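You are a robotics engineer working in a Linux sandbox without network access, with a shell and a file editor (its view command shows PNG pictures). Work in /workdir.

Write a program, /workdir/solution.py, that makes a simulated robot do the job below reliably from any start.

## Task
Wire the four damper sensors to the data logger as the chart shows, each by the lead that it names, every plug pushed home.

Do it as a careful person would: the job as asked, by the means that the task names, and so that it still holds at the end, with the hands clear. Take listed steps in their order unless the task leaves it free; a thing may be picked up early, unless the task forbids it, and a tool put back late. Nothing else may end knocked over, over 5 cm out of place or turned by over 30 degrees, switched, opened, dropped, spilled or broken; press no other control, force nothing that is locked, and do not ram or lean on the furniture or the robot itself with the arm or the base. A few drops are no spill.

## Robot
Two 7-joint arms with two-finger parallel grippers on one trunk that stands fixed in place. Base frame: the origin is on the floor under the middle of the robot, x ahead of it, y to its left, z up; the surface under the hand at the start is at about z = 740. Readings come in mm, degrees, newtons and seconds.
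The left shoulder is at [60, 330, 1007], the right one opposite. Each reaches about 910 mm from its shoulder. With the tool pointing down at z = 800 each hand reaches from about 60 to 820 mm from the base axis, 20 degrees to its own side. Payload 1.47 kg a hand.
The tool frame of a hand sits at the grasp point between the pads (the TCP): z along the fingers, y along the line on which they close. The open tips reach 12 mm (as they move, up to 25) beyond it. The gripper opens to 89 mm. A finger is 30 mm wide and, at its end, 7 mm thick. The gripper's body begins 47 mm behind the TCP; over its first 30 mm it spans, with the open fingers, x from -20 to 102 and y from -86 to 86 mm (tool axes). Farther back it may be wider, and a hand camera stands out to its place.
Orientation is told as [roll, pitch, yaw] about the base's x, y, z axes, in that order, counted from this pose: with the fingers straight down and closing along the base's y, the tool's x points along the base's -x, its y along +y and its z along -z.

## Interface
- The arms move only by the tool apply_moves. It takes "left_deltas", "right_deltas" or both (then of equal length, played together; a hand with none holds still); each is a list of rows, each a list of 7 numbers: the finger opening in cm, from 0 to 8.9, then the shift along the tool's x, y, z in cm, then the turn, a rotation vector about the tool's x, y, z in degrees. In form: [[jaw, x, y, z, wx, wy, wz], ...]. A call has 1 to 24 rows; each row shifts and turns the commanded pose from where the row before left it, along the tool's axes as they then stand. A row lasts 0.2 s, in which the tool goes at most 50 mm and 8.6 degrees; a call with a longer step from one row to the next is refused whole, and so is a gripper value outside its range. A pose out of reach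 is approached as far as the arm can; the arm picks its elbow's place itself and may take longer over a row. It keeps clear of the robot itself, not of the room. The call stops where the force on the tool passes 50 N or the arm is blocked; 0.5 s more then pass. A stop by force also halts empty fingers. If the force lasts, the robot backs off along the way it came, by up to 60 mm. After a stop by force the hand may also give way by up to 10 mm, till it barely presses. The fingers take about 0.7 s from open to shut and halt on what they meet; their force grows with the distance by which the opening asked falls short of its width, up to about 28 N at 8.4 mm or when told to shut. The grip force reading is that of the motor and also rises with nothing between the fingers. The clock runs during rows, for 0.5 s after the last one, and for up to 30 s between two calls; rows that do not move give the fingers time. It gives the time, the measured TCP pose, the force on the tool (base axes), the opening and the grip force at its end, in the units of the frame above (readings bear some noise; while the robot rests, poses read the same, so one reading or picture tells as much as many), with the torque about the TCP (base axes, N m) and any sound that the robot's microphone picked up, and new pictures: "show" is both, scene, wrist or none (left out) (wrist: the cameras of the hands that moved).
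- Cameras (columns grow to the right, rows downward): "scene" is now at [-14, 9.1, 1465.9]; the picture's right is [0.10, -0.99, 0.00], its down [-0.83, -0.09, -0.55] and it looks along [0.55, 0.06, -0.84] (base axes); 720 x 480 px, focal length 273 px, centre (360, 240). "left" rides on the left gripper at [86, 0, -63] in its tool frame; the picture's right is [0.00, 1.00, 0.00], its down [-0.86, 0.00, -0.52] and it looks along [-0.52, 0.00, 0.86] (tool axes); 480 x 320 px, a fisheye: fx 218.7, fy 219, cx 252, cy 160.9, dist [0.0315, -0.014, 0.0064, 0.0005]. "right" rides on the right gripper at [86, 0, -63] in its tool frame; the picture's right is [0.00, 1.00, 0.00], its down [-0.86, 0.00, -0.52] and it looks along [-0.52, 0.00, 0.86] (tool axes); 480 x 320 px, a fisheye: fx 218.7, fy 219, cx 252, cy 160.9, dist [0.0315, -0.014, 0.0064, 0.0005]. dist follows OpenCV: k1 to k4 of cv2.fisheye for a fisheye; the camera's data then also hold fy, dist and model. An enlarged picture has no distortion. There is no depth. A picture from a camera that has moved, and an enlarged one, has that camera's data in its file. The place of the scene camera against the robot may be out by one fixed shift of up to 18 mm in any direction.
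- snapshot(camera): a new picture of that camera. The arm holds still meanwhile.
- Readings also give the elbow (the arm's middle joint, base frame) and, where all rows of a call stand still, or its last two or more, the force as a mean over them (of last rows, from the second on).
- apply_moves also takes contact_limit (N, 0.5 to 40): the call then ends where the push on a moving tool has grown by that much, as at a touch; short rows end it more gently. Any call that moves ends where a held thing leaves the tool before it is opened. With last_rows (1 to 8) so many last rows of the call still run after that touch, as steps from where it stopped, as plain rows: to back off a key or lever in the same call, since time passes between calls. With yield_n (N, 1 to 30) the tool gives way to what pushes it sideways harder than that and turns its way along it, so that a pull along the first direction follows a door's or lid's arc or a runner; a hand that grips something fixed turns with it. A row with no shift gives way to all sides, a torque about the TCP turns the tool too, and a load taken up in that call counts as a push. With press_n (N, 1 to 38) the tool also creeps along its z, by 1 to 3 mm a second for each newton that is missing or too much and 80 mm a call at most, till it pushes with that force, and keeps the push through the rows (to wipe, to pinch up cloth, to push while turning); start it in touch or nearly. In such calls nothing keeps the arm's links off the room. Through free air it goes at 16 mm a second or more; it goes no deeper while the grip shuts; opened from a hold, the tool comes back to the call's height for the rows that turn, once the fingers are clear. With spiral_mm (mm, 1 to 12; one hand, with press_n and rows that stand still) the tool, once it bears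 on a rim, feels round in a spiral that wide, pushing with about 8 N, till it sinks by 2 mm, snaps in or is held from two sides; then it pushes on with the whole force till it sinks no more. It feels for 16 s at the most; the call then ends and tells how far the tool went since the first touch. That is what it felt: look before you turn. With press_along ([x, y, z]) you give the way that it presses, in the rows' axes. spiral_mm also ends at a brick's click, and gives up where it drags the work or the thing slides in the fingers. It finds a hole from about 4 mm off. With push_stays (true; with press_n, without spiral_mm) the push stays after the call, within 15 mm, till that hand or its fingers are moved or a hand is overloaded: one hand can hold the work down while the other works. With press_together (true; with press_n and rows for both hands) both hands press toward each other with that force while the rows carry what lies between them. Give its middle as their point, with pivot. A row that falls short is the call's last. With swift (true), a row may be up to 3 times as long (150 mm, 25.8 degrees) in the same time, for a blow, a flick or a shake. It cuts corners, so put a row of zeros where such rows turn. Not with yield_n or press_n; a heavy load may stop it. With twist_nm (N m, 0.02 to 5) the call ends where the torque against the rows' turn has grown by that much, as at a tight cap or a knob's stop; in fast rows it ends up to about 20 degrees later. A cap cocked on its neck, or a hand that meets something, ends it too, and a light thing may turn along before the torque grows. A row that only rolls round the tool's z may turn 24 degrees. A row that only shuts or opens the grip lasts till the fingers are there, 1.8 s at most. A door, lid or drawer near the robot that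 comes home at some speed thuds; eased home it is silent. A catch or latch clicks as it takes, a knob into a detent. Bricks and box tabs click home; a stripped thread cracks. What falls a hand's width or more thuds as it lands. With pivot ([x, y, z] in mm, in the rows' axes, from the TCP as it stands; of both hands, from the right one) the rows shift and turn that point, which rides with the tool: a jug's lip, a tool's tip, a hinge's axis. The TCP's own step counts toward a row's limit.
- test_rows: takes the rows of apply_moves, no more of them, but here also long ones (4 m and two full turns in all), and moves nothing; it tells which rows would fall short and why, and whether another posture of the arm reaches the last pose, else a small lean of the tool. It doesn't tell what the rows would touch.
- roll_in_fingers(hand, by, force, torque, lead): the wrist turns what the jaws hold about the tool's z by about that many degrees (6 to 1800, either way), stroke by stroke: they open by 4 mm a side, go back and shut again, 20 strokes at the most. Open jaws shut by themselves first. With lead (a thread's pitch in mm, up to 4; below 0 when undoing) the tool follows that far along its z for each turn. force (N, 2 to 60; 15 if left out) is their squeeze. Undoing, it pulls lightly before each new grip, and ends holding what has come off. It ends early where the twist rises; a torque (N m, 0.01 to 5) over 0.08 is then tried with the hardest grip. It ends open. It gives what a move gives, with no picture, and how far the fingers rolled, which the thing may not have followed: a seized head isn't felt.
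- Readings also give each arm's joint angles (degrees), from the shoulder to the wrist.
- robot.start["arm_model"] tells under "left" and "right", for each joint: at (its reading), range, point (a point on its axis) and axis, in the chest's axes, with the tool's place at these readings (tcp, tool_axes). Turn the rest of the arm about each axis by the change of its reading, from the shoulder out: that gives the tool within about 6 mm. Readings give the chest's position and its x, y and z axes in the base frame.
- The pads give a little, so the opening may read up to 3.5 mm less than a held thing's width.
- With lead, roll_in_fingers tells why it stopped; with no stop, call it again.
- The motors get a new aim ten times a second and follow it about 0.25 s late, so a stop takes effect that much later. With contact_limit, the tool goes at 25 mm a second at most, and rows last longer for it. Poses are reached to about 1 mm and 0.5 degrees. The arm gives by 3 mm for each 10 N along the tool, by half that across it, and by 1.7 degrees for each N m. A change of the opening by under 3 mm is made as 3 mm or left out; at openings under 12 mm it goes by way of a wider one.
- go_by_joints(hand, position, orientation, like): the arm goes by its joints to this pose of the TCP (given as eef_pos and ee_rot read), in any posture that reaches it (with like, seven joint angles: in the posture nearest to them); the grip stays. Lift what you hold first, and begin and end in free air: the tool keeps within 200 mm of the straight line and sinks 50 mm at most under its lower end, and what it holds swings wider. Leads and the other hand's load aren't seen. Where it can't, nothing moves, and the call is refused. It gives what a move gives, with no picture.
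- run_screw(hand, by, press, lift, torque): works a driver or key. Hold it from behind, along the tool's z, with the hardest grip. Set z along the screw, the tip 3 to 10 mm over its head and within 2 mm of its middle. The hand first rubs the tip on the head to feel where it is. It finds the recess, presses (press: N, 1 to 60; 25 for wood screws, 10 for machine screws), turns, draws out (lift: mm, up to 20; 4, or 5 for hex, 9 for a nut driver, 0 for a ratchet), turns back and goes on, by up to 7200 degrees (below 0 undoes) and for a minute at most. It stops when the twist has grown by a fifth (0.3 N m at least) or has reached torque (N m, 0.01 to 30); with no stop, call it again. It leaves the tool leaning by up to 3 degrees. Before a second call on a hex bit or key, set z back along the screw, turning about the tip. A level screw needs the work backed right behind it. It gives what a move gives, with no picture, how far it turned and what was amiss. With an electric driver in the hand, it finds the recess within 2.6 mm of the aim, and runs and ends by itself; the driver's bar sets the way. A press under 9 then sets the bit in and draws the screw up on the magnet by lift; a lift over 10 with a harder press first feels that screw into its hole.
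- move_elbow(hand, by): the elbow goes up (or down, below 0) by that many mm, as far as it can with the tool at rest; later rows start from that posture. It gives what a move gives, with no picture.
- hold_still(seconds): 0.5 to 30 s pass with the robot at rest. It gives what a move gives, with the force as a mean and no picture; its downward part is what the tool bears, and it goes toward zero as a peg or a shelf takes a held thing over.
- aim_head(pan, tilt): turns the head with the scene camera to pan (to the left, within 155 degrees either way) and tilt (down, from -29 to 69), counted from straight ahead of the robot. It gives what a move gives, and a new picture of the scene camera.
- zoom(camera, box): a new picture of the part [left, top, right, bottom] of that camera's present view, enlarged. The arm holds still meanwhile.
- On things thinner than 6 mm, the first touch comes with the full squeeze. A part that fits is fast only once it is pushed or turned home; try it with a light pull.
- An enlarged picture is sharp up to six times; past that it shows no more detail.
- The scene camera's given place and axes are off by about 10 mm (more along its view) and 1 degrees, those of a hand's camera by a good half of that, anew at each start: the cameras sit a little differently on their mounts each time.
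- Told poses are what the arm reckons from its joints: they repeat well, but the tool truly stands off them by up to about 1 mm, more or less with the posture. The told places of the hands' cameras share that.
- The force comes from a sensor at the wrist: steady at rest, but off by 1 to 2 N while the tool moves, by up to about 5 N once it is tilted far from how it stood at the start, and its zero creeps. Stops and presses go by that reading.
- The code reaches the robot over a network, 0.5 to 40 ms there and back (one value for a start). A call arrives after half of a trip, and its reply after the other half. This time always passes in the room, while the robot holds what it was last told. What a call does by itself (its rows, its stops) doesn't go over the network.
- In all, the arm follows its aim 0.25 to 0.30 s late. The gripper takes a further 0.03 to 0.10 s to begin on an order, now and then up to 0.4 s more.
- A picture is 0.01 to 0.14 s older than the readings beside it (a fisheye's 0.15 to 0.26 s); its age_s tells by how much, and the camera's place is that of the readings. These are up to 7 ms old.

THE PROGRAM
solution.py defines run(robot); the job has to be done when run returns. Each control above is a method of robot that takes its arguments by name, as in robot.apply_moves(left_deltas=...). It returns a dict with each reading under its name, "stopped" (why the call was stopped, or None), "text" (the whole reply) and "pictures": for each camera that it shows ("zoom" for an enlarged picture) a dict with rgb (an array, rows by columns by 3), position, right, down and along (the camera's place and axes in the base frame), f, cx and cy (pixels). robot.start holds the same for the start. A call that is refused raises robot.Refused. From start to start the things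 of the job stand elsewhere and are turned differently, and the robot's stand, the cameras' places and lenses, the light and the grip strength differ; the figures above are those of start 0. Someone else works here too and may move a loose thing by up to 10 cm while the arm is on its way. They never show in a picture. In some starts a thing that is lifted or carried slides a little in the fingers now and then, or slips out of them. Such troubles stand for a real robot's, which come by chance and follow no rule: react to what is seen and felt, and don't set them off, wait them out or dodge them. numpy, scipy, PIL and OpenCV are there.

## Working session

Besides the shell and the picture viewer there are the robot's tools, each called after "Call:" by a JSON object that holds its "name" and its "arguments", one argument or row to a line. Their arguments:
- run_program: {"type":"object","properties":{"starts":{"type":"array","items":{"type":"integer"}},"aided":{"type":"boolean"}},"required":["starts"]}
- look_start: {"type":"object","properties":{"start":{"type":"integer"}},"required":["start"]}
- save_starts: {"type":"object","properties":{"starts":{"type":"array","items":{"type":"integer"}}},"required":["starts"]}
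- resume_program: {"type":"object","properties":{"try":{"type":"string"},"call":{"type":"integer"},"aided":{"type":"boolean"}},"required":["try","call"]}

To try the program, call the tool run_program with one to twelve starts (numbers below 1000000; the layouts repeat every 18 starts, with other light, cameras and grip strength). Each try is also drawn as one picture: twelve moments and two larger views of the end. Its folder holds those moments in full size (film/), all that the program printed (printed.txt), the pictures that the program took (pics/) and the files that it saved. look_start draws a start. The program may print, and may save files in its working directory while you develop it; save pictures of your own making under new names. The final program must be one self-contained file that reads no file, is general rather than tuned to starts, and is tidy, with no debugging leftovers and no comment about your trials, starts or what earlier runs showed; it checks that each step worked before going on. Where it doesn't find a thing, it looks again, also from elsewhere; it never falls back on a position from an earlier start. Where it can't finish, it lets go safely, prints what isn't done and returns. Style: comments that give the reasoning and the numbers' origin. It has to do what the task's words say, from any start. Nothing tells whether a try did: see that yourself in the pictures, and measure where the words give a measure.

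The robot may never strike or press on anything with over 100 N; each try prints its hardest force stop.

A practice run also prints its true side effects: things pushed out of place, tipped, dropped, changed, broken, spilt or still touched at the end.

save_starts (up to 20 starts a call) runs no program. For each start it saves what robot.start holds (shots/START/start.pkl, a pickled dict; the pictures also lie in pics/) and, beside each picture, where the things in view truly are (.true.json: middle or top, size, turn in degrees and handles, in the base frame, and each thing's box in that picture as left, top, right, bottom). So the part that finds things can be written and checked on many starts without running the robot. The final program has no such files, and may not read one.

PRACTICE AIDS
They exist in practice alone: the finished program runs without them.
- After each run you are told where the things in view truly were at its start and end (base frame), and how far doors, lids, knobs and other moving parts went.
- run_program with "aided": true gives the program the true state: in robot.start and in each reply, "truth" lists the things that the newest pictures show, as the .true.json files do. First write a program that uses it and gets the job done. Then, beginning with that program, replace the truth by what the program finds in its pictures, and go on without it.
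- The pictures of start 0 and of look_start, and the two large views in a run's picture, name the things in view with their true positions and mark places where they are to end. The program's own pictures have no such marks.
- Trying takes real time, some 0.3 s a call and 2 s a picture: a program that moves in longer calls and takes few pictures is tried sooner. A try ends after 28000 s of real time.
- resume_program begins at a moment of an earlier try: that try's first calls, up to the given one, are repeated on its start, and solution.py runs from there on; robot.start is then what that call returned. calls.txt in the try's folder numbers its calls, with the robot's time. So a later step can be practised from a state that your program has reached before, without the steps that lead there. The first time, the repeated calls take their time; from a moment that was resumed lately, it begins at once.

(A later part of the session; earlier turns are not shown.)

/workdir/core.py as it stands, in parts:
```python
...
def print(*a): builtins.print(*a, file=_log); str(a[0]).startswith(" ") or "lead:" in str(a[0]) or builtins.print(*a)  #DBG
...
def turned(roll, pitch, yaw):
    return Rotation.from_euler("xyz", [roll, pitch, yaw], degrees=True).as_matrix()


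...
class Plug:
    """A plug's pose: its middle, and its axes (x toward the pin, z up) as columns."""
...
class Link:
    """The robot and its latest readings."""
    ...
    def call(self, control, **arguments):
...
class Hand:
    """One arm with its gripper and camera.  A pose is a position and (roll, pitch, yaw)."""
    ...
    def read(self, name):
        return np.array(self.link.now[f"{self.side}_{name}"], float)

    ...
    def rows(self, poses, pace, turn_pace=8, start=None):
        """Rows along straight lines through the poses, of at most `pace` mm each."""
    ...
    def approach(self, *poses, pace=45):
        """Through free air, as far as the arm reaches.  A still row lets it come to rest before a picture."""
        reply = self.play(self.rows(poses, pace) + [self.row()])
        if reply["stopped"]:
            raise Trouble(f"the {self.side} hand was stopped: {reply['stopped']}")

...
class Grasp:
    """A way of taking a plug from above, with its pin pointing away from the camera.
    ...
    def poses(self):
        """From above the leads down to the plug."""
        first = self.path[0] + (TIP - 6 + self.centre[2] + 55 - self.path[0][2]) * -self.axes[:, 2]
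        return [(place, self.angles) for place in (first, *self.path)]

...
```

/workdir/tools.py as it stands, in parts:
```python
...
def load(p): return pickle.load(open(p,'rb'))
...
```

Call:
{"name": "run_program", "arguments": {
  "starts": [54,55,56,58,60,62,63,64,65,66,67,68],
  "aided": true
}}

```text
start 54: the program ran to its end; ended at 352 s after 333 calls; force stops 0; side effects: none; picture: runs/022_start54/film.png
truly, at the start (base frame, mm): yellow lead middle [405.0, 35.0, 744.0]; yellow plug middle [399.0, 301.0, 747.0], turned -97.0 degrees; yellow plug middle [416.0, -233.0, 747.0], turned -73.0 degrees; blue lead middle [406.0, -58.0, 761.0]; blue plug middle [531.0, 151.0, 839.0], turned 43.0 degrees; blue plug middle [356.0, -314.0, 747.0], turned -118.0 degrees; green lead middle [443.0, 131.0, 744.0]; green plug middle [403.0, 398.0, 747.0], turned -95.0 degrees; green plug middle [482.0, -135.0, 747.0], turned -66.0 degrees; red lead middle [387.0, 103.0, 743.0]; red plug middle [443.0, 365.0, 747.0], turned -97.0 degrees; red plug middle [336.0, -158.0, 747.0], turned -100.0 degrees
truly, at the end (base frame, mm): yellow lead middle [407.0, 177.0, 767.0]; yellow plug middle [493.0, 380.0, 785.0], turned -90.0 degrees; yellow plug middle [493.0, 81.0, 785.0], turned 96.0 degrees; blue lead middle [400.0, 83.0, 765.0]; blue plug middle [493.0, 280.0, 785.0], turned -89.0 degrees; blue plug middle [493.0, -43.0, 785.0], turned 43.0 degrees; green lead middle [396.0, 13.0, 762.0]; green plug middle [493.0, 143.0, 785.0], turned 61.0 degrees; green plug middle [493.0, -180.0, 785.0], turned -162.0 degrees; red lead middle [399.0, -81.0, 765.0]; red plug middle [493.0, 19.0, 785.0], turned 82.0 degrees; red plug middle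 [493.0, -280.0, 785.0], turned -135.0 degrees
trying again: the right hand was stopped: stopped in row 6 (right hand): the held thing left the tool; the commanded pose is now the measured one
all four leads are plugged in and pushed home

start 55: the program ran to its end; ended at 364 s after 337 calls; force stops 0; side effects: none; picture: runs/022_start55/film.png
truly, at the start (base frame, mm): yellow lead middle [454.0, -79.0, 743.0]; yellow plug middle [469.0, 191.0, 748.0], turned -96.0 degrees; yellow plug middle [446.0, -349.0, 747.0], turned -21.0 degrees; blue lead middle [483.0, 70.0, 744.0]; blue plug middle [414.0, 331.0, 747.0], turned -50.0 degrees; blue plug middle [537.0, -191.0, 747.0], turned -98.0 degrees; green lead middle [503.0, -117.0, 743.0]; green plug middle [527.0, 150.0, 747.0], turned -97.0 degrees; green plug middle [484.0, -384.0, 747.0], turned -87.0 degrees; red lead middle [397.0, -87.0, 743.0]; red plug middle [403.0, 182.0, 747.0], turned -87.0 degrees; red plug middle [391.0, -357.0, 747.0], turned -92.0 degrees
truly, at the end (base frame, mm): yellow lead middle [423.0, 118.0, 759.0]; yellow plug middle [543.0, 280.0, 785.0], turned -90.0 degrees; yellow plug middle [543.0, -19.0, 785.0], turned 151.0 degrees; blue lead middle [424.0, 21.0, 761.0]; blue plug middle [543.0, 180.0, 785.0], turned 63.0 degrees; blue plug middle [543.0, -143.0, 784.0], turned 176.0 degrees; green lead middle [427.0, -118.0, 758.0]; green plug middle [543.0, 43.0, 785.0], turned -8.0 degrees; green plug middle [543.0, -280.0, 785.0], turned -39.0 degrees; red lead middle [421.0, -229.0, 760.0]; red plug middle [543.0, -81.0, 785.0], turned -22.0 degrees; red plug middle [543.0, -380.0, 785.0], turned 6.0 degrees
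all four leads are plugged in and pushed home

start 56: the program ran to its end; ended at 379 s after 344 calls; force stops 0; side effects: none; picture: runs/022_start56/film.png
truly, at the start (base frame, mm): yellow lead middle [436.0, 12.0, 744.0]; yellow plug middle [397.0, 272.0, 747.0], turned -55.0 degrees; yellow plug middle [491.0, -250.0, 747.0], turned -132.0 degrees; blue lead middle [359.0, 94.0, 743.0]; blue plug middle [341.0, 363.0, 747.0], turned -81.0 degrees; blue plug middle [378.0, -175.0, 747.0], turned -94.0 degrees; green lead middle [427.0, -49.0, 745.0]; green plug middle [458.0, 217.0, 747.0], turned 119.0 degrees; green plug middle [396.0, -314.0, 747.0], turned -73.0 degrees; red lead middle [439.0, 109.0, 746.0]; red plug middle [399.0, 373.0, 747.0], turned -56.0 degrees; red plug middle [427.0, -159.0, 750.0], turned -21.0 degrees; wiring chart middle [787.0, 8.0, 923.0], turned -104.0 degrees
truly, at the end (base frame, mm): yellow lead middle [391.0, 143.0, 758.0]; yellow plug middle [493.0, 330.0, 785.0], turned -17.0 degrees; yellow plug middle [493.0, 31.0, 785.0], turned 136.0 degrees; blue lead middle [375.0, 68.0, 760.0]; blue plug middle [493.0, 230.0, 785.0], turned 53.0 degrees; blue plug middle [493.0, -93.0, 785.0], turned 126.0 degrees; green lead middle [387.0, -75.0, 760.0]; green plug middle [493.0, 93.0, 785.0], turned 5.0 degrees; green plug middle [493.0, -230.0, 785.0], turned 110.0 degrees; red lead middle [397.0, -134.0, 763.0]; red plug middle [493.0, -31.0, 785.0], turned 75.0 degrees; red plug middle [493.0, -330.0, 785.0], turned 62.0 degrees
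all four leads are plugged in and pushed home

start 58: the program ran to its end; ended at 430 s after 378 calls; force stops 0; side effects: none; picture: runs/022_start58/film.png
truly, at the start (base frame, mm): yellow lead middle [533.0, -78.0, 744.0]; yellow plug middle [488.0, 186.0, 747.0], turned -54.0 degrees; yellow plug middle [583.0, -341.0, 747.0], turned -81.0 degrees; blue lead middle [543.0, -83.0, 743.0]; blue plug middle [582.0, 182.0, 748.0], turned -98.0 degrees; blue plug middle [527.0, -350.0, 747.0], turned -93.0 degrees; green lead middle [575.0, 94.0, 743.0]; green plug middle [583.0, 362.0, 747.0], turned -100.0 degrees; green plug middle [560.0, -174.0, 747.0], turned -103.0 degrees; red lead middle [525.0, 13.0, 743.0]; red plug middle [520.0, 277.0, 747.0], turned -80.0 degrees; red plug middle [511.0, -252.0, 747.0], turned -96.0 degrees
truly, at the end (base frame, mm): yellow lead middle [485.0, 199.0, 763.0]; yellow plug middle [593.0, 380.0, 785.0], turned 118.0 degrees; yellow plug middle [593.0, 81.0, 785.0], turned 65.0 degrees; blue lead middle [506.0, 102.0, 771.0]; blue plug middle [593.0, 280.0, 785.0], turned 106.0 degrees; blue plug middle [593.0, -42.0, 785.0], turned 106.0 degrees; green lead middle [482.0, -1.0, 760.0]; green plug middle [593.0, 143.0, 785.0], turned -8.0 degrees; green plug middle [593.0, -180.0, 785.0], turned 92.0 degrees; red lead middle [490.0, -92.0, 760.0]; red plug middle [593.0, 19.0, 785.0], turned 11.0 degrees; red plug middle [593.0, -280.0, 785.0], turned 169.0 degrees
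trying again: there was no room to take the yellow plug
trying again: the blue plug is not gripped cleanly
all four leads are plugged in and pushed home

start 60: the program ran to its end; ended at 399 s after 361 calls; force stops 0; side effects: none; picture: runs/022_start60/film.png
truly, at the start (base frame, mm): yellow lead middle [496.0, 78.0, 744.0]; yellow plug middle [498.0, 346.0, 747.0], turned -119.0 degrees; yellow plug middle [500.0, -190.0, 747.0], turned -32.0 degrees; blue lead middle [339.0, -57.0, 743.0]; blue plug middle [369.0, 211.0, 747.0], turned -93.0 degrees; blue plug middle [307.0, -325.0, 747.0], turned -104.0 degrees; green lead middle [474.0, 5.0, 743.0]; green plug middle [485.0, 273.0, 747.0], turned -98.0 degrees; green plug middle [470.0, -262.0, 747.0], turned -79.0 degrees; red lead middle [384.0, 60.0, 743.0]; red plug middle [383.0, 330.0, 747.0], turned -89.0 degrees; red plug middle [382.0, -210.0, 747.0], turned -90.0 degrees
truly, at the end (base frame, mm): yellow lead middle [374.0, 226.0, 760.0]; yellow plug middle [492.0, 380.0, 785.0], turned -116.0 degrees; yellow plug middle [493.0, 81.0, 785.0], turned -128.0 degrees; blue lead middle [375.0, 117.0, 760.0]; blue plug middle [493.0, 280.0, 785.0], turned -63.0 degrees; blue plug middle [493.0, -43.0, 785.0], turned 152.0 degrees; green lead middle [377.0, -20.0, 759.0]; green plug middle [493.0, 143.0, 785.0], turned 173.0 degrees; green plug middle [493.0, -180.0, 785.0], turned 117.0 degrees; red lead middle [371.0, -128.0, 759.0]; red plug middle [493.0, 19.0, 785.0], turned -18.0 degrees; red plug middle [493.0, -280.0, 785.0], turned -160.0 degrees
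all four leads are plugged in and pushed home

start 62: the program ran to its end; ended at 360 s after 331 calls; force stops 0; side effects: none; picture: runs/022_start62/film.png
truly, at the start (base frame, mm): yellow lead middle [411.0, 92.0, 743.0]; yellow plug middle [426.0, 358.0, 747.0], turned -99.0 degrees; yellow plug middle [393.0, -175.0, 747.0], turned -91.0 degrees; blue lead middle [312.0, 95.0, 743.0]; blue plug middle [286.0, 364.0, 747.0], turned -81.0 degrees; blue plug middle [338.0, -173.0, 747.0], turned -91.0 degrees; green lead middle [476.0, -103.0, 743.0]; green plug middle [474.0, 167.0, 747.0], turned -99.0 degrees; green plug middle [479.0, -372.0, 747.0], turned -78.0 degrees; red lead middle [419.0, -78.0, 744.0]; red plug middle [364.0, 184.0, 747.0], turned -84.0 degrees; red plug middle [434.0, -344.0, 747.0], turned -81.0 degrees; wiring chart middle [764.0, -36.0, 923.0], turned -93.0 degrees
truly, at the end (base frame, mm): yellow lead middle [372.0, 178.0, 758.0]; yellow plug middle [493.0, 330.0, 785.0], turned 12.0 degrees; yellow plug middle [493.0, 31.0, 785.0], turned 88.0 degrees; blue lead middle [375.0, 69.0, 762.0]; blue plug middle [493.0, 230.0, 785.0], turned -50.0 degrees; blue plug middle [493.0, -93.0, 785.0], turned 88.0 degrees; green lead middle [378.0, -75.0, 760.0]; green plug middle [493.0, 93.0, 785.0], turned 34.0 degrees; green plug middle [493.0, -230.0, 785.0], turned 2.0 degrees; red lead middle [384.0, -157.0, 768.0]; red plug middle [493.0, -31.0, 784.0], turned -25.0 degrees; red plug middle [493.0, -330.0, 785.0], turned -85.0 degrees
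all four leads are plugged in and pushed home

start 63: the program ran to its end; ended at 400 s after 363 calls; force stops 0; side effects: none; picture: runs/022_start63/film.png
truly, at the start (base frame, mm): yellow lead middle [522.0, 6.0, 744.0]; yellow plug middle [511.0, 273.0, 747.0], turned -116.0 degrees; yellow plug middle [541.0, -259.0, 748.0], turned -79.0 degrees; blue lead middle [328.0, -119.0, 743.0]; blue plug middle [325.0, 151.0, 747.0], turned -86.0 degrees; blue plug middle [329.0, -388.0, 747.0], turned -96.0 degrees; green lead middle [519.0, -111.0, 743.0]; green plug middle [483.0, 153.0, 747.0], turned -94.0 degrees; green plug middle [545.0, -375.0, 747.0], turned -76.0 degrees; red lead middle [469.0, -198.0, 743.0]; red plug middle [417.0, 67.0, 747.0], turned -75.0 degrees; red plug middle [521.0, -462.0, 747.0], turned -80.0 degrees
truly, at the end (base frame, mm): yellow lead middle [424.0, 74.0, 758.0]; yellow plug middle [543.0, 230.0, 785.0], turned -58.0 degrees; yellow plug middle [543.0, -69.0, 785.0], turned -151.0 degrees; blue lead middle [424.0, -32.0, 762.0]; blue plug middle [543.0, 130.0, 785.0], turned -148.0 degrees; blue plug middle [543.0, -193.0, 785.0], turned -148.0 degrees; green lead middle [426.0, -165.0, 758.0]; green plug middle [543.0, -7.0, 785.0], turned -76.0 degrees; green plug middle [543.0, -330.0, 785.0], turned -153.0 degrees; red lead middle [421.0, -280.0, 759.0]; red plug middle [543.0, -131.0, 785.0], turned 26.0 degrees; red plug middle [543.0, -430.0, 785.0], turned 147.0 degrees
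all four leads are plugged in and pushed home

start 64: the program ran to its end; ended at 363 s after 347 calls; force stops 0; side effects: none; picture: runs/022_start64/film.png
truly, at the start (base frame, mm): yellow lead middle [350.0, 98.0, 743.0]; yellow plug middle [360.0, 368.0, 747.0], turned -135.0 degrees; yellow plug middle [347.0, -172.0, 748.0], turned -86.0 degrees; blue lead middle [369.0, 14.0, 743.0]; blue plug middle [422.0, 278.0, 747.0], turned -90.0 degrees; blue plug middle [317.0, -251.0, 747.0], turned -91.0 degrees; green lead middle [417.0, 205.0, 743.0]; green plug middle [402.0, 474.0, 747.0], turned -97.0 degrees; green plug middle [433.0, -64.0, 747.0], turned -75.0 degrees; red lead middle [271.0, 40.0, 743.0]; red plug middle [283.0, 309.0, 747.0], turned -89.0 degrees; red plug middle [260.0, -230.0, 747.0], turned -93.0 degrees; wiring chart middle [701.0, -21.0, 923.0], turned -91.0 degrees
truly, at the end (base frame, mm): yellow lead middle [321.0, 277.0, 761.0]; yellow plug middle [443.0, 430.0, 785.0], turned 99.0 degrees; yellow plug middle [443.0, 131.0, 785.0], turned -131.0 degrees; blue lead middle [331.0, 147.0, 764.0]; blue plug middle [443.0, 330.0, 785.0], turned -90.0 degrees; blue plug middle [443.0, 6.0, 785.0], turned 145.0 degrees; green lead middle [336.0, 56.0, 765.0]; green plug middle [443.0, 193.0, 785.0], turned 68.0 degrees; green plug middle [443.0, -130.0, 785.0], turned -69.0 degrees; red lead middle [320.0, -77.0, 762.0]; red plug middle [443.0, 69.0, 785.0], turned 35.0 degrees; red plug middle [443.0, -230.0, 785.0], turned 128.0 degrees
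all four leads are plugged in and pushed home

start 65: the program ran to its end; ended at 380 s after 362 calls; force stops 0; side effects: none; picture: runs/022_start65/film.png
truly, at the start (base frame, mm): yellow lead middle [335.0, -38.0, 743.0]; yellow plug middle [325.0, 231.0, 747.0], turned -100.0 degrees; yellow plug middle [345.0, -308.0, 747.0], turned -77.0 degrees; blue lead middle [252.0, 70.0, 743.0]; blue plug middle [230.0, 339.0, 747.0], turned -82.0 degrees; blue plug middle [273.0, -199.0, 747.0], turned -92.0 degrees; green lead middle [424.0, 3.0, 743.0]; green plug middle [423.0, 266.0, 747.0], turned -89.0 degrees; green plug middle [386.0, -257.0, 747.0], turned -90.0 degrees; red lead middle [379.0, 113.0, 744.0]; red plug middle [325.0, 377.0, 747.0], turned -71.0 degrees; red plug middle [436.0, -147.0, 748.0], turned -85.0 degrees; wiring chart middle [734.0, 2.0, 923.0], turned -82.0 degrees
truly, at the end (base frame, mm): yellow lead middle [344.0, 189.0, 764.0]; yellow plug middle [443.0, 380.0, 785.0], turned -106.0 degrees; yellow plug middle [443.0, 81.0, 785.0], turned 117.0 degrees; blue lead middle [325.0, 117.0, 760.0]; blue plug middle [443.0, 280.0, 785.0], turned -92.0 degrees; blue plug middle [443.0, -43.0, 785.0], turned 134.0 degrees; green lead middle [330.0, -14.0, 758.0]; green plug middle [443.0, 143.0, 785.0], turned -40.0 degrees; green plug middle [443.0, -180.0, 785.0], turned 120.0 degrees; red lead middle [340.0, -93.0, 763.0]; red plug middle [443.0, 19.0, 785.0], turned -12.0 degrees; red plug middle [443.0, -280.0, 785.0], turned -91.0 degrees
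trying again: something lies in the way of the blue plug
all four leads are plugged in and pushed home

start 66: the program ran to its end; ended at 379 s after 346 calls; force stops 0; side effects: none; picture: runs/022_start66/film.png
truly, at the start (base frame, mm): yellow lead middle [540.0, 91.0, 744.0]; yellow plug middle [531.0, 360.0, 747.0], turned -118.0 degrees; yellow plug middle [546.0, -178.0, 747.0], turned -63.0 degrees; blue lead middle [376.0, 123.0, 744.0]; blue plug middle [394.0, 383.0, 747.0], turned -96.0 degrees; blue plug middle [363.0, -139.0, 747.0], turned -108.0 degrees; green lead middle [516.0, -17.0, 743.0]; green plug middle [465.0, 246.0, 747.0], turned -86.0 degrees; green plug middle [532.0, -286.0, 747.0], turned -75.0 degrees; red lead middle [391.0, 82.0, 743.0]; red plug middle [347.0, 345.0, 747.0], turned -77.0 degrees; red plug middle [429.0, -184.0, 747.0], turned -87.0 degrees; wiring chart middle [811.0, 83.0, 923.0], turned -94.0 degrees
truly, at the end (base frame, mm): yellow lead middle [437.0, 149.0, 760.0]; yellow plug middle [543.0, 330.0, 785.0], turned -89.0 degrees; yellow plug middle [543.0, 31.0, 785.0], turned -171.0 degrees; blue lead middle [425.0, 68.0, 761.0]; blue plug middle [543.0, 230.0, 785.0], turned 51.0 degrees; blue plug middle [543.0, -93.0, 785.0], turned 125.0 degrees; green lead middle [428.0, -71.0, 758.0]; green plug middle [543.0, 93.0, 785.0], turned 5.0 degrees; green plug middle [543.0, -230.0, 785.0], turned 172.0 degrees; red lead middle [442.0, -138.0, 767.0]; red plug middle [543.0, -30.0, 785.0], turned 42.0 degrees; red plug middle [543.0, -330.0, 785.0], turned 46.0 degrees
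all four leads are plugged in and pushed home

start 67: the program ran to its end; ended at 352 s after 331 calls; force stops 0; side effects: none; picture: runs/022_start67/film.png
truly, at the start (base frame, mm): yellow lead middle [374.0, -135.0, 743.0]; yellow plug middle [371.0, 135.0, 747.0], turned -99.0 degrees; yellow plug middle [377.0, -404.0, 747.0], turned -82.0 degrees; blue lead middle [296.0, 47.0, 743.0]; blue plug middle [347.0, 312.0, 747.0], turned -97.0 degrees; blue plug middle [245.0, -218.0, 747.0], turned -107.0 degrees; green lead middle [395.0, -54.0, 744.0]; green plug middle [418.0, 213.0, 748.0], turned -102.0 degrees; green plug middle [393.0, -323.0, 747.0], turned -84.0 degrees; red lead middle [402.0, 122.0, 743.0]; red plug middle [380.0, 391.0, 747.0], turned -69.0 degrees; red plug middle [422.0, -147.0, 747.0], turned -84.0 degrees; wiring chart middle [730.0, -88.0, 923.0], turned -81.0 degrees
truly, at the end (base frame, mm): yellow lead middle [341.0, 180.0, 767.0]; yellow plug middle [443.0, 330.0, 785.0], turned 90.0 degrees; yellow plug middle [443.0, 31.0, 785.0], turned 115.0 degrees; blue lead middle [325.0, 69.0, 760.0]; blue plug middle [443.0, 230.0, 785.0], turned 49.0 degrees; blue plug middle [443.0, -93.0, 785.0], turned 0.0 degrees; green lead middle [354.0, -104.0, 763.0]; green plug middle [443.0, 93.0, 785.0], turned -2.0 degrees; green plug middle [443.0, -230.0, 785.0], turned 137.0 degrees; red lead middle [357.0, -135.0, 770.0]; red plug middle [443.0, -31.0, 785.0], turned 119.0 degrees; red plug middle [443.0, -330.0, 785.0], turned -4.0 degrees
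trying again: something lies in the way of the yellow plug
all four leads are plugged in and pushed home

start 68: the program ran to its end; ended at 377 s after 338 calls; force stops 0; side effects: none; picture: runs/022_start68/film.png
truly, at the start (base frame, mm): yellow lead middle [529.0, 90.0, 744.0]; yellow plug middle [523.0, 358.0, 747.0], turned -115.0 degrees; yellow plug middle [532.0, -176.0, 747.0], turned -148.0 degrees; blue lead middle [422.0, 89.0, 743.0]; blue plug middle [465.0, 356.0, 747.0], turned -94.0 degrees; blue plug middle [380.0, -177.0, 747.0], turned -107.0 degrees; green lead middle [518.0, -74.0, 745.0]; green plug middle [545.0, 193.0, 748.0], turned -95.0 degrees; green plug middle [496.0, -342.0, 747.0], turned -45.0 degrees; red lead middle [420.0, -124.0, 743.0]; red plug middle [418.0, 146.0, 748.0], turned -87.0 degrees; red plug middle [420.0, -393.0, 747.0], turned -89.0 degrees
truly, at the end (base frame, mm): yellow lead middle [448.0, 134.0, 762.0]; yellow plug middle [543.0, 330.0, 785.0], turned -32.0 degrees; yellow plug middle [543.0, 31.0, 785.0], turned 90.0 degrees; blue lead middle [425.0, 70.0, 761.0]; blue plug middle [543.0, 230.0, 785.0], turned -7.0 degrees; blue plug middle [543.0, -93.0, 785.0], turned 114.0 degrees; green lead middle [441.0, -45.0, 760.0]; green plug middle [542.0, 94.0, 785.0], turned 81.0 degrees; green plug middle [543.0, -230.0, 785.0], turned -119.0 degrees; red lead middle [436.0, -147.0, 759.0]; red plug middle [543.0, -30.0, 785.0], turned 8.0 degrees; red plug middle [543.0, -330.0, 785.0], turned -60.0 degrees
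all four leads are plugged in and pushed home
```

```bash
cd /workdir; ls runs/022_start58 | head; f=$(find runs/022_start58 -name log.txt); echo $f; for s in 54 58 65 67; do echo == $s; grep -v "seen \[\|loose \|  in [0-9]\|carried\|costs\|reposture\|push \|changed by as much" $(find runs/022_start$s -name log.txt) | grep -B7 -A5 "trying again" | cut -c1-150; done
```

```text
calls.txt
film
film.png
log.txt
pics
printed.txt
solution.py
runs/022_start58/log.txt
== 54
    judged 9.3 snap True [-2.5  1.7 -1.8]
  t 173.9 entered [3, 4, 7] home [3, 4, 7]
  step blue 5 
      stereo 1.09 blue [ 355.8 -310.8  746.2] d 152 yaw -90 pitch -1.7 err [-0.2  0.2 -0.8] tilt 90
    grasp s -7.0 jaw 26.0 sweep (0, 0) bite 6.1 in way 0 (plain 0) lack -76 [  0.  -0. -90.]
    gripped 14.8 bite 5.5 27.6
      STOP apply_moves stopped in row 6 (right hand): the held thing left the tool; the commanded pose is now the measured one
trying again: the right hand was stopped: stopped in row 6 (right hand): the held thing left the tool; the commanded pose is now the measured one
  t 188.4 entered [3, 4, 7] home [3, 4, 7]
  step blue 5 
      stereo 1.09 blue [ 373.8 -321.   745. ] d 134 yaw -80 pitch -3.3 err [-0.2 -0.  -2. ] tilt 90
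    grasp s -7.0 jaw 26.0 sweep (0, 0) bite 6.1 in way 0 (plain 0) lack -62 [  0.  -0. -80.]
    gripped 14.8 bite 6.2 28.3
== 58
      reach right right hand would fall short: row 5 (row 5: joint 1 at its end (1 is at the shoulder); short by 25.0 mm and 5.0 degrees; another post
      reach right right hand would fall short: row 5 (row 5: joint 1 at its end (1 is at the shoulder); short by 25.0 mm and 5.0 degrees; another post
      reach right right hand would fall short: row 5 (row 5: joint 1 at its end (1 is at the shoulder); short by 22.0 mm and 4.0 degrees; another post
      reach right right hand would fall short: row 5 (row 5: joint 1 at its end (1 is at the shoulder); short by 22.0 mm and 4.0 degrees; another post
      reach right right hand would fall short: row 5 (row 5: joint 1 at its end (1 is at the shoulder); short by 21.0 mm and 4.0 degrees; another post
      reach right right hand would fall short: row 5 (row 5: joint 1 at its end (1 is at the shoulder); short by 30.0 mm and 6.0 degrees; another post
    slide 33 touch -0.7
trying again: there was no room to take the yellow plug
  t 170.4 entered [5] home [5]
  step red 4 
      stereo 1.04 red [517.6 276.1 751.1] d 90 yaw 93 pitch -0.6 err [-0.4 -4.9  4.1] tilt 90
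    grasp s -7.0 jaw 19.5 sweep (0, 0) bite 5.8 in way 3 (plain 6) lack -25 [ 0. -0. 93.]
    gripped 15.2 bite 5.8 27.8
--
      held 0.76 cov 0.00 [-8.9  0.1 20.4] (-2.0) red [ 593.8 -279.9  783.7] d 16 yaw 0 pitch -1.1 err [ 0.8  0.1 -1.3] tilt 90
    judged 9.8 snap True [-3.1 -0.3  0.9]
  t 273.3 entered [3, 4, 5, 7] home [3, 4, 5, 7]
  step blue 1 
      stereo 1.09 blue [538.9 191.5 749.4] d 69 yaw 95 pitch -0.3 err [-1.1 -2.5  0.4] tilt 89
    grasp s -7.0 jaw 26.0 sweep (0, 0) bite 2.3 in way 6 (plain 6) lack -0 [ 0. -0. 95.]
    gripped 20.5 bite 3.1 27.7
trying again: the blue plug is not gripped cleanly
  t 288.7 entered [3, 4, 5, 7] home [3, 4, 5, 7]
  step blue 1 
      stereo 1.10 blue [534.7 190.5 751.8] d 73 yaw 97 pitch -4.9 err [-0.3 -2.5  0.8] tilt 93
    grasp s -7.0 jaw 26.0 sweep (0, -20) bite 6.0 in way 0 (plain 2) lack -4 [ 0. -0. 97.]
    gripped 15.2 bite 5.5 28.1
== 65
      reach left left hand would fall short: row 3 (row 3: the arm would meet the robot's body; short by 3.0 mm and 0.0 degrees; another posture of th
      stereo 1.13 blue [232.1 325.5 744.9] d 229 yaw 92 pitch -4.0 err [ 0.1  1.5 -2.1] tilt 90
      reach left left hand would fall short: row 2 (row 2: the arm would meet the robot's body; short by 5.0 mm and 0.0 degrees; another posture of th
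      reach left left hand would fall short: row 2 (row 2: the arm would meet the robot's body; short by 5.0 mm and 0.0 degrees; another posture of th
      reach left left hand would fall short: row 2 (row 2: the arm would meet the robot's body; short by 5.0 mm and 0.0 degrees; another posture of th
    grasp s -7.0 jaw 19.5 sweep (0, 0) bite 2.8 in way 0 (plain 0) lack -151 [12. -0. 92.]
    met something [1.  0.  0.8] [ 1.7 -0.   6.5]
trying again: something lies in the way of the blue plug
  t 317.2 entered [2, 3, 4, 5, 6, 7] home [2, 3, 4, 5, 6, 7]
  step blue 1 
      reach left left hand would fall short: row 3 (row 3: the arm would meet the robot's body; short by 5.0 mm and 0.0 degrees; another posture of th
      stereo 1.11 blue [233.  324.6 746.4] d 228 yaw 92 pitch -2.6 err [ 0.   0.6 -0.6] tilt 90
      reach left left hand would fall short: row 2 (row 2: the arm would meet the robot's body; short by 5.0 mm and 0.0 degrees; another posture of th
== 67
      held 0.67 cov 0.00 [-8.8  0.1 19.6] (-3.4) blue [443.6 230.4 783.9] d 15 yaw 1 pitch -1.3 err [ 0.6  0.4 -1.1] tilt 90
    judged 9.7 snap True [-0.7  0.4 -0.4]
  t 238.3 entered [1, 2, 3, 4, 6] home [1, 2, 3, 4, 6]
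  step yellow 0 
      stereo 0.71 yellow [322.6  70.  749.1] d 137 yaw 112 pitch -7.9 err [-0.4 -2.   1.1] tilt 94
    grasp s -7.0 jaw 26.0 sweep (0, -36) bite 0.3 in way 0 (plain 165) lack -21 [  0.  -8. 112.]
    met something [1.1 0.8 1.8] [ 1.5 -0.2 11.8]
trying again: something lies in the way of the yellow plug
  t 254.1 entered [1, 2, 3, 4, 6] home [1, 2, 3, 4, 6]
  step red 7 
      stereo 1.07 red [ 356.7 -128.3  746.7] d 103 yaw -83 pitch -3.7 err [-0.3 -0.3 -0.3] tilt 90
    grasp s -7.0 jaw 19.5 sweep (0, 0) bite 2.3 in way 8 (plain 11) lack -38 [  0.  -0. -83.]
    gripped 14.7 bite 2.2 28.0
```

View /workdir/runs/022_start58/film.png

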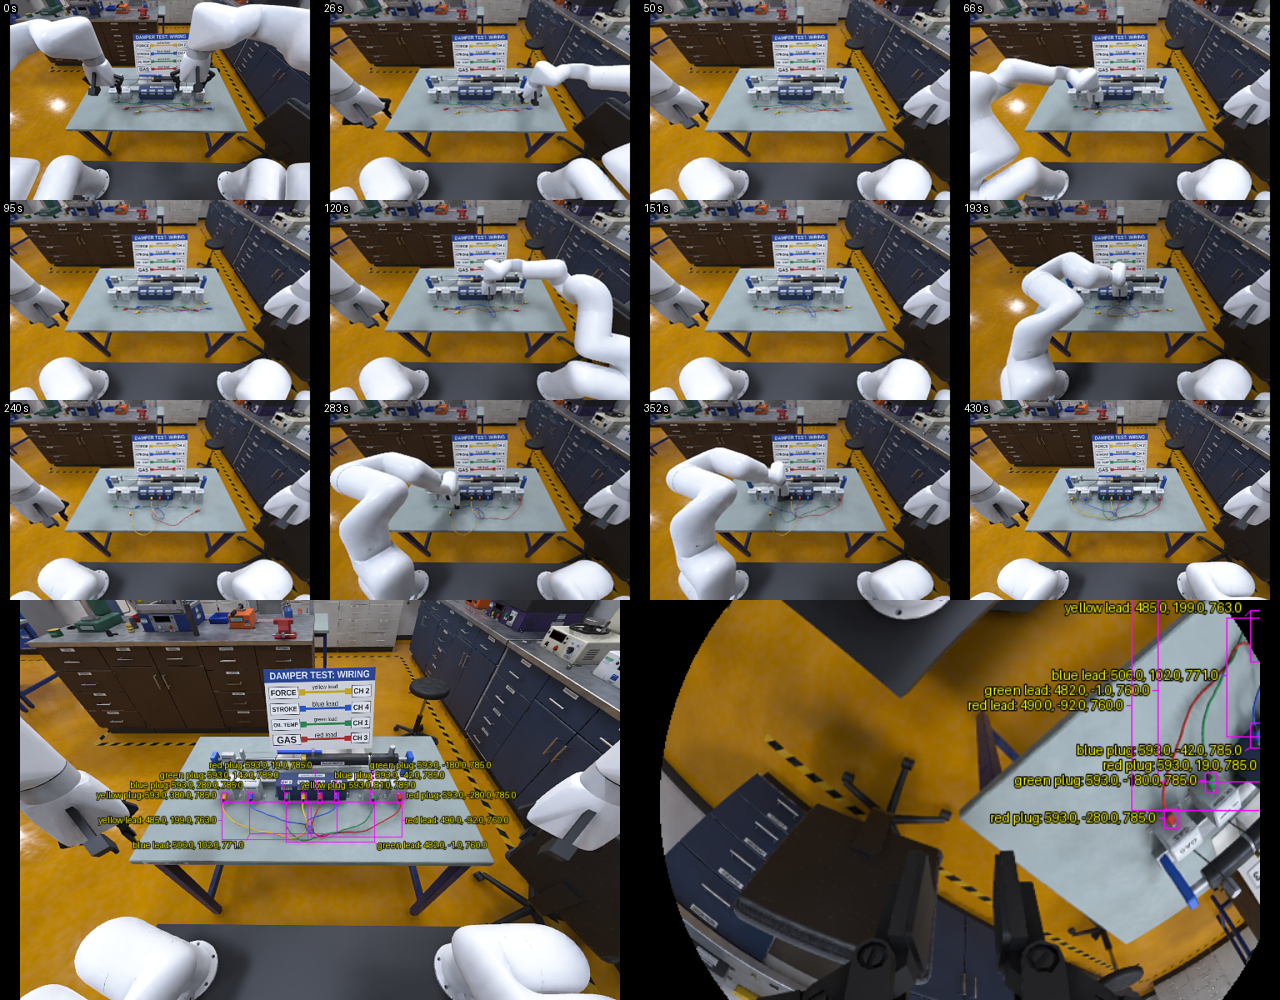

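```bash
cd /workdir && grep -v "seen \[\|loose \|  in [0-9]\|carried\|reposture\|push \|changed by as much\|held \|touched" runs/022_start58/log.txt | cut -c1-210 | sed -n 8,75p; grep -c "reach " runs/019*/printed.txt runs/022*/log.txt
```

```text
    right fix [-0.35  4.32  7.02 -0.32  0.08  0.2 ]
      socket score 0.98 [ 594.42737945 -281.10483023  795.2       ]
      socket score 0.79 [ 609.89463853 -279.42618565  785.        ]
    rig [608.6  50.2 785. ] 0.23 659.4 scene fix [ 11.9  15.6 -12.7   0.   -0.1   0.3]
  t 29.0 entered [] home []
      costs [('r', 4, 17), ('r', 7, 881), ('y', 0, 1174), ('y', 3, 305), ('g', 2, -194), ('g', 6, -189), ('b', 1, -194), ('b', 5, 16)]
  step green 2 cramped
      stereo 1.10 green [582.3 363.2 745.2] d 25 yaw 88 pitch -5.0 err [-0.7  1.2 -1.8] tilt 90
    slide 46 touch -0.6
      stereo 1.05 green [541.3 361.7 747.3] d 66 yaw 95 pitch -2.3 err [-1.7 -0.3  0.3] tilt 90
  t 50.4 entered [] home []
      costs [('r', 4, 17), ('r', 7, 883), ('y', 0, 724), ('y', 3, 305), ('g', 2, 863), ('g', 6, -189), ('b', 1, -194), ('b', 5, 16)]
  step blue 1 cramped
      stereo 0.98 blue [581.2 182.  746.8] d 27 yaw 82 pitch -1.0 err [-0.8  0.  -1.2] tilt 89
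    slide 49 touch -0.6
      stereo 1.05 blue [538.  184.6 744.4] d 70 yaw 91 pitch 1.2 err [-0.  -0.4 -3.6] tilt 89
  t 72.7 entered [] home []
      costs [('r', 4, 23), ('r', 7, 893), ('y', 0, 724), ('y', 3, 305), ('g', 2, 413), ('g', 6, -190), ('b', 1, 819), ('b', 5, 16)]
  step green 6 cramped
      stereo 1.00 green [ 559.4 -174.4  747.4] d 50 yaw -99 pitch -0.8 err [-0.6 -0.4  0.4] tilt 90
    slide 37 touch -0.6
      stereo 1.01 green [ 534.8 -172.2  746.2] d 75 yaw -100 pitch 0.4 err [-0.2  0.8 -0.8] tilt 90
  t 94.6 entered [] home []
      costs [('r', 4, 24), ('r', 7, 884), ('y', 0, 724), ('y', 3, 305), ('g', 2, 413), ('g', 6, 338), ('b', 1, 821), ('b', 5, 16)]
  step blue 5 
      stereo 0.98 blue [ 526.3 -350.   749.6] d 84 yaw -85 pitch -0.5 err [-0.7  2.   2.6] tilt 90
    grasp s -7.0 jaw 26.0 sweep (0, 0) bite 6.1 in way 0 (plain 0) lack -19 [  0.  -0. -85.]
    gripped 14.8 bite 6.2 27.6
    judged 9.0 snap True [-3.  -1.1  1.3]
  t 128.0 entered [5] home [5]
      costs [('r', 4, 24), ('r', 7, 820), ('y', 0, 724), ('y', 3, -194), ('g', 2, 413), ('g', 6, 331), ('b', 1, 370)]
  step yellow 3 cramped
      stereo 0.99 yellow [ 581.3 -340.6  749.3] d 29 yaw -70 pitch -2.4 err [-1.7 -0.6  2.3] tilt 90
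    slide 48 touch -0.5
      stereo 1.07 yellow [ 538.9 -346.   746.3] d 71 yaw -83 pitch -4.2 err [-0.1 -1.  -0.7] tilt 90
  t 150.1 entered [5] home [5]
      costs [('r', 4, 24), ('r', 7, 492), ('y', 0, 723), ('y', 3, 14), ('g', 2, 513), ('g', 6, 330), ('b', 1, 426)]
  step yellow 3 
      stereo 1.06 yellow [ 538.5 -344.3  748.1] d 72 yaw -82 pitch -2.8 err [-0.5  0.7  1.1] tilt 90
      reach right right hand would fall short: row 5 (row 5: joint 1 at its end (1 is at the shoulder); short by 25.0 mm and 5.0 degrees; another posture of the arm reaches the last pose)
      reach right right hand would fall short: row 5 (row 5: joint 1 at its end (1 is at the shoulder); short by 25.0 mm and 5.0 degrees; another posture of the arm reaches the last pose)
      reach right right hand would fall short: row 5 (row 5: joint 1 at its end (1 is at the shoulder); short by 25.0 mm and 5.0 degrees; another posture of the arm reaches the last pose)
      reach right right hand would fall short: row 5 (row 5: joint 1 at its end (1 is at the shoulder); short by 22.0 mm and 4.0 degrees; another posture of the arm reaches the last pose)
      reach right right hand would fall short: row 5 (row 5: joint 1 at its end (1 is at the shoulder); short by 22.0 mm and 4.0 degrees; another posture of the arm reaches the last pose)
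      reach right right hand would fall short: row 5 (row 5: joint 1 at its end (1 is at the shoulder); short by 21.0 mm and 4.0 degrees; another posture of the arm reaches the last pose)
      reach right right hand would fall short: row 5 (row 5: joint 1 at its end (1 is at the shoulder); short by 30.0 mm and 6.0 degrees; another posture of the arm reaches the last pose)
    slide 33 touch -0.7
trying again: there was no room to take the yellow plug
  t 170.4 entered [5] home [5]
      costs [('r', 4, 24), ('r', 7, 448), ('y', 0, 723), ('y', 3, 49), ('g', 2, 513), ('g', 6, 328), ('b', 1, 427)]
  step red 4 
      stereo 1.04 red [517.6 276.1 751.1] d 90 yaw 93 pitch -0.6 err [-0.4 -4.9  4.1] tilt 90
    grasp s -7.0 jaw 19.5 sweep (0, 0) bite 5.8 in way 3 (plain 6) lack -25 [ 0. -0. 93.]
    gripped 15.2 bite 5.8 27.8
    judged 9.4 snap True [-0.4  0.5  0.4]
  t 204.2 entered [4, 5] home [4, 5]
      costs [('r', 7, 83), ('y', 0, 724), ('y', 3, 49), ('g', 2, 413), ('g', 6, 331), ('b', 1, 111)]
  step yellow 3 
      stereo 1.04 yellow [ 510.6 -346.4  750. ] d 100 yaw -96 pitch -2.9 err [-0.4  2.6  3. ] tilt 90
    grasp s -7.0 jaw 26.0 sweep (0, 0) bite 6.1 in way 0 (plain 0) lack -54 [  0.  -0. -96.]
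    gripped 14.8 bite 6.0 27.7
    judged 9.4 snap True [-2.3 -0.3 -1.4]
  t 239.2 entered [3, 4, 5] home [3, 4, 5]
      costs [('r', 7, 20), ('y', 0, 274), ('g', 2, 370), ('g', 6, 305), ('b', 1, 194)]
  step red 7 
      stereo 1.00 red [ 505.9 -257.7  749.2] d 104 yaw -58 pitch -1.1 err [-1.1  1.3  2.2] tilt 90
    grasp s -7.0 jaw 26.0 sweep (0, 0) bite 6.1 in way 0 (plain 0) lack -39 [  0.  -0. -58.]
    gripped 14.8 bite 5.8 28.0
runs/019_start19/printed.txt:0
runs/019_start21/printed.txt:0
runs/019_start23/printed.txt:0
runs/019_start25/printed.txt:0
runs/019_start31/printed.txt:0
runs/019_start33/printed.txt:0
runs/019_start34/printed.txt:0
runs/019_start35/printed.txt:0
runs/019_start42/printed.txt:0
runs/019_start45/printed.txt:0
runs/019_start46/printed.txt:0
runs/022_start54/log.txt:0
runs/022_start55/log.txt:0
runs/022_start56/log.txt:0
runs/022_start58/log.txt:7
runs/022_start60/log.txt:0
runs/022_start62/log.txt:0
runs/022_start63/log.txt:0
runs/022_start64/log.txt:0
runs/022_start65/log.txt:6
runs/022_start66/log.txt:0
runs/022_start67/log.txt:0
runs/022_start68/log.txt:0
```

```bash
cd /workdir && grep -n "test_rows" runs/022_start58/calls.txt | sed -n 1,14p | cut -c1-60; cp core.py solution.py; cat >> solution.py <<'E'

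def run(robot):
    link = Link(robot); hand = Hand(link, "right"); hand.jaw = 26
    plug = Plug("yellow", np.array([538.5, -344.3, 747.5]), turned(0, 0, -82))
    g = Grasp(plug, 740)
    at = (np.array([588.6, 81.2, 804]), (0, 0, 0))
    def test(label):
        r = link.call("test_rows", right_deltas=hand.rows([*g.poses, g.poses[0], at], 300, 45)[:24])
        builtins.print(label, hand.read("joint angles"), hand.read("elbow"), r["text"][:170])
    test("now")
    for by in (-40, -40, -40, 120, 40, 40):
        r = link.call("move_elbow", hand="right", by=by); test(by)
    link.call("move_elbow", hand="right", by=-80); test("back")
    for p in (g.poses[0], (np.array([570, 81.2, 860]), (0, 0, 0)), (np.array([588.6, 81.2, 830]), (0, 0, 0))):
        hand.approach(p, pace=30)
        builtins.print(p[0], hand.position, hand.angles, hand.read("joint angles"), hand.read("elbow"))
    for by in (-40, -40, 120):
        r = link.call("move_elbow", hand="right", by=by)
        builtins.print(by, hand.position, hand.angles, hand.read("joint angles"), hand.read("elbow"))
E
python - <<'E'
import pickle
s=pickle.load(open('/workdir/shots/0/start.pkl','rb'))
print([j['range'] for j in s['arm_model']['right']['joints']] if 'joints' in s['arm_model']['right'] else s['arm_model']['right'])
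E
```

```text
76:76 96.0 s test_rows
81:81 100.8 s test_rows
122:122 151.4 s test_rows
127:127 155.8 s test_rows
128:128 155.8 s test_rows
129:129 155.8 s test_rows
130:130 155.9 s test_rows
131:131 155.9 s test_rows
132:132 155.9 s test_rows
133:133 156.0 s test_rows
142:142 172.2 s test_rows
147:147 176.9 s test_rows
173:173 205.7 s test_rows
178:178 210.0 s test_rows
{'at': [27.5, -2.62, 4.12, 111.68, 0.2, 70.92, -148.46], 'range': [[-175.0, 175.0], [-116.0, 118.0], [-175.0, 175.0], [-3.0, 181.0], [-175.0, 175.0], [-95.0, 178.0], [-175.0, 175.0]], 'point': [[60.0, -330.0, 0.0], [60.0, -330.0, 0.0], [48.1, -336.2, 292.7], [92.8, -308.7, 295.1], [390.1, -125.8, 256.5], [390.1, -125.8, 256.5], [454.9, -86.0, 159.5]], 'axis': [[0.0, 0.0, 1.0], [-0.4617, 0.887, 0.0], [-0.0405, -0.0211, 0.999], [-0.5242, 0.8516, -0.0033], [0.8055, 0.4945, -0.3266], [-0.5232, 0.8522, 0.0], [0.0003, 0.0002, -1.0]], 'slides': [False, False, False, False, False, False, False], 'tcp': [454.9, -86.0, 9.7], 'tool_axes': [[-1.0, -0.0002, -0.0003], [-0.0002, 1.0, 0.0002], [0.0003, 0.0002, -1.0]]}
```

Call:
{"name": "resume_program", "arguments": {
  "try": "runs/022_start58",
  "call": 126,
  "aided": true
}}

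```text
start 58: the program ran to its end; ended at 173 s after 22 calls; force stops 0; side effects: none; picture: runs/023_start58/film.png
truly, at the start (base frame, mm): yellow lead middle [533.0, -78.0, 744.0]; yellow plug middle [488.0, 186.0, 747.0], turned -54.0 degrees; yellow plug middle [583.0, -341.0, 747.0], turned -81.0 degrees; blue lead middle [543.0, -83.0, 743.0]; blue plug middle [582.0, 182.0, 748.0], turned -98.0 degrees; blue plug middle [527.0, -350.0, 747.0], turned -93.0 degrees; green lead middle [575.0, 94.0, 743.0]; green plug middle [583.0, 362.0, 747.0], turned -100.0 degrees; green plug middle [560.0, -174.0, 747.0], turned -103.0 degrees; red lead middle [525.0, 13.0, 743.0]; red plug middle [520.0, 277.0, 747.0], turned -80.0 degrees; red plug middle [511.0, -252.0, 747.0], turned -96.0 degrees
truly, at the end (base frame, mm): yellow lead middle [514.0, -78.0, 746.0]; yellow plug middle [489.0, 188.0, 747.0], turned -13.0 degrees; yellow plug middle [539.0, -345.0, 747.0], turned -114.0 degrees; blue lead middle [514.0, -7.0, 765.0]; blue plug middle [531.0, 192.0, 752.0], turned 11.0 degrees; blue plug middle [593.0, -43.0, 785.0], turned 8.0 degrees; green lead middle [545.0, 95.0, 743.0]; green plug middle [542.0, 362.0, 747.0], turned -90.0 degrees; green plug middle [535.0, -173.0, 747.0], turned 49.0 degrees; red lead middle [516.0, 13.0, 743.0]; red plug middle [518.0, 281.0, 747.0], turned -83.0 degrees; red plug middle [510.0, -255.0, 747.0], turned -106.0 degrees; wiring chart middle [896.0, 17.0, 923.0], turned -87.0 degrees
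 arm reaches the last pose)
-40 [107.  -39.9 -99.8 120.8 -46.2  61.  -66.2] [ 166.1 -500.8 1226.1] right hand would fall short: row 5 (row 5: joint 1 at its end (1 is at the shoulder); short by 25.0 mm and 5.0 degrees; another posture of the arm reaches the last pose)
-40 [105.4 -52.2 -93.4 119.4 -57.   70.  -59.8] [ 173.1 -540.9 1183.9] right hand would fall short: row 5 (row 5: joint 1 at its end (1 is at the shoulder); short by 26.0 mm and 5.0 degrees; another posture of the arm reaches the last pose)
-40 [105.4 -61.5 -89.  118.6 -64.1  77.6 -56.2] [ 178.7 -563.9 1146.8] right hand would fall short: row 5 (row 5: joint 1 at its end (1 is at the shoulder); short by 25.0 mm and 5.0 degrees; another posture of the arm reaches the last pose)
120 [ 114.   -25.1 -111.2  122.4  -30.    52.2  -77.1] [ 162. -439. 1264.] right hand would fall short: row 5 (row 5: joint 1 at its end (1 is at the shoulder); short by 26.0 mm and 5.0 degrees; another posture of the arm reaches the last pose)
40 [ 128.2  -15.7 -127.5  123.5  -16.7   48.2  -86.6] [ 160.9 -391.  1280.8] right hand would fall short: row 5 (row 5: joint 1 at its end (1 is at the shoulder); short by 26.0 mm and 5.0 degrees; another posture of the arm reaches the last pose)
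40 [ 154.3  -10.7 -155.   123.8   -6.2   46.8  -94.2] [ 161.1 -354.  1286.1] right hand would fall short: row 5 (row 5: joint 1 at its end (1 is at the shoulder); short by 26.0 mm and 5.0 degrees; another posture of the arm reaches the last pose)
back [105.9 -46.2 -96.4 120.  -52.   65.4 -62.7] [ 168.9 -523.1 1206.1] right hand would fall short: row 5 (row 5: joint 1 at its end (1 is at the shoulder); short by 25.0 mm and 5.0 degrees; another posture of the arm reaches the last pose)
[ 537.52578829 -337.36812352  821.5       ] [ 537.1 -337.6  821.8] [  0.   -0.1 -82.1] [ 109.   -47.9 -101.9  121.7  -56.    61.2  -60.8] [ 181.9 -525.9 1195.9]
[570.   81.2 860. ] [567.8  62.5 857.5] [ 0.1  0.  -3.4] [ 175.2  -77.4  -90.6   73.9  -77.6   92.8 -107.3] [ 349.1 -302.1 1070.1]
[588.6  81.2 830. ] [567.6  62.2 856.8] [ 0.1  0.  -3.5] [ 175.1  -77.4  -90.7   74.   -77.6   92.6 -107.2] [ 350.  -302.1 1069.9]
-40 [567.5  62.4 857. ] [ 0.1  0.  -3.4] [ 175.2  -79.   -88.7   73.8  -79.7   94.2 -107. ] [ 351.2 -302.  1064. ]
-40 [567.6  62.3 856.9] [ 0.1  0.  -3.5] [ 175.2  -78.9  -88.8   73.8  -79.7   94.2 -107. ] [ 351.2 -302.  1064. ]
120 [567.8  62.5 857.2] [ 0.1  0.  -3.5] [ 175.2  -77.6  -90.4   73.8  -78.    92.9 -107.2] [ 350.  -302.  1069.8]
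```

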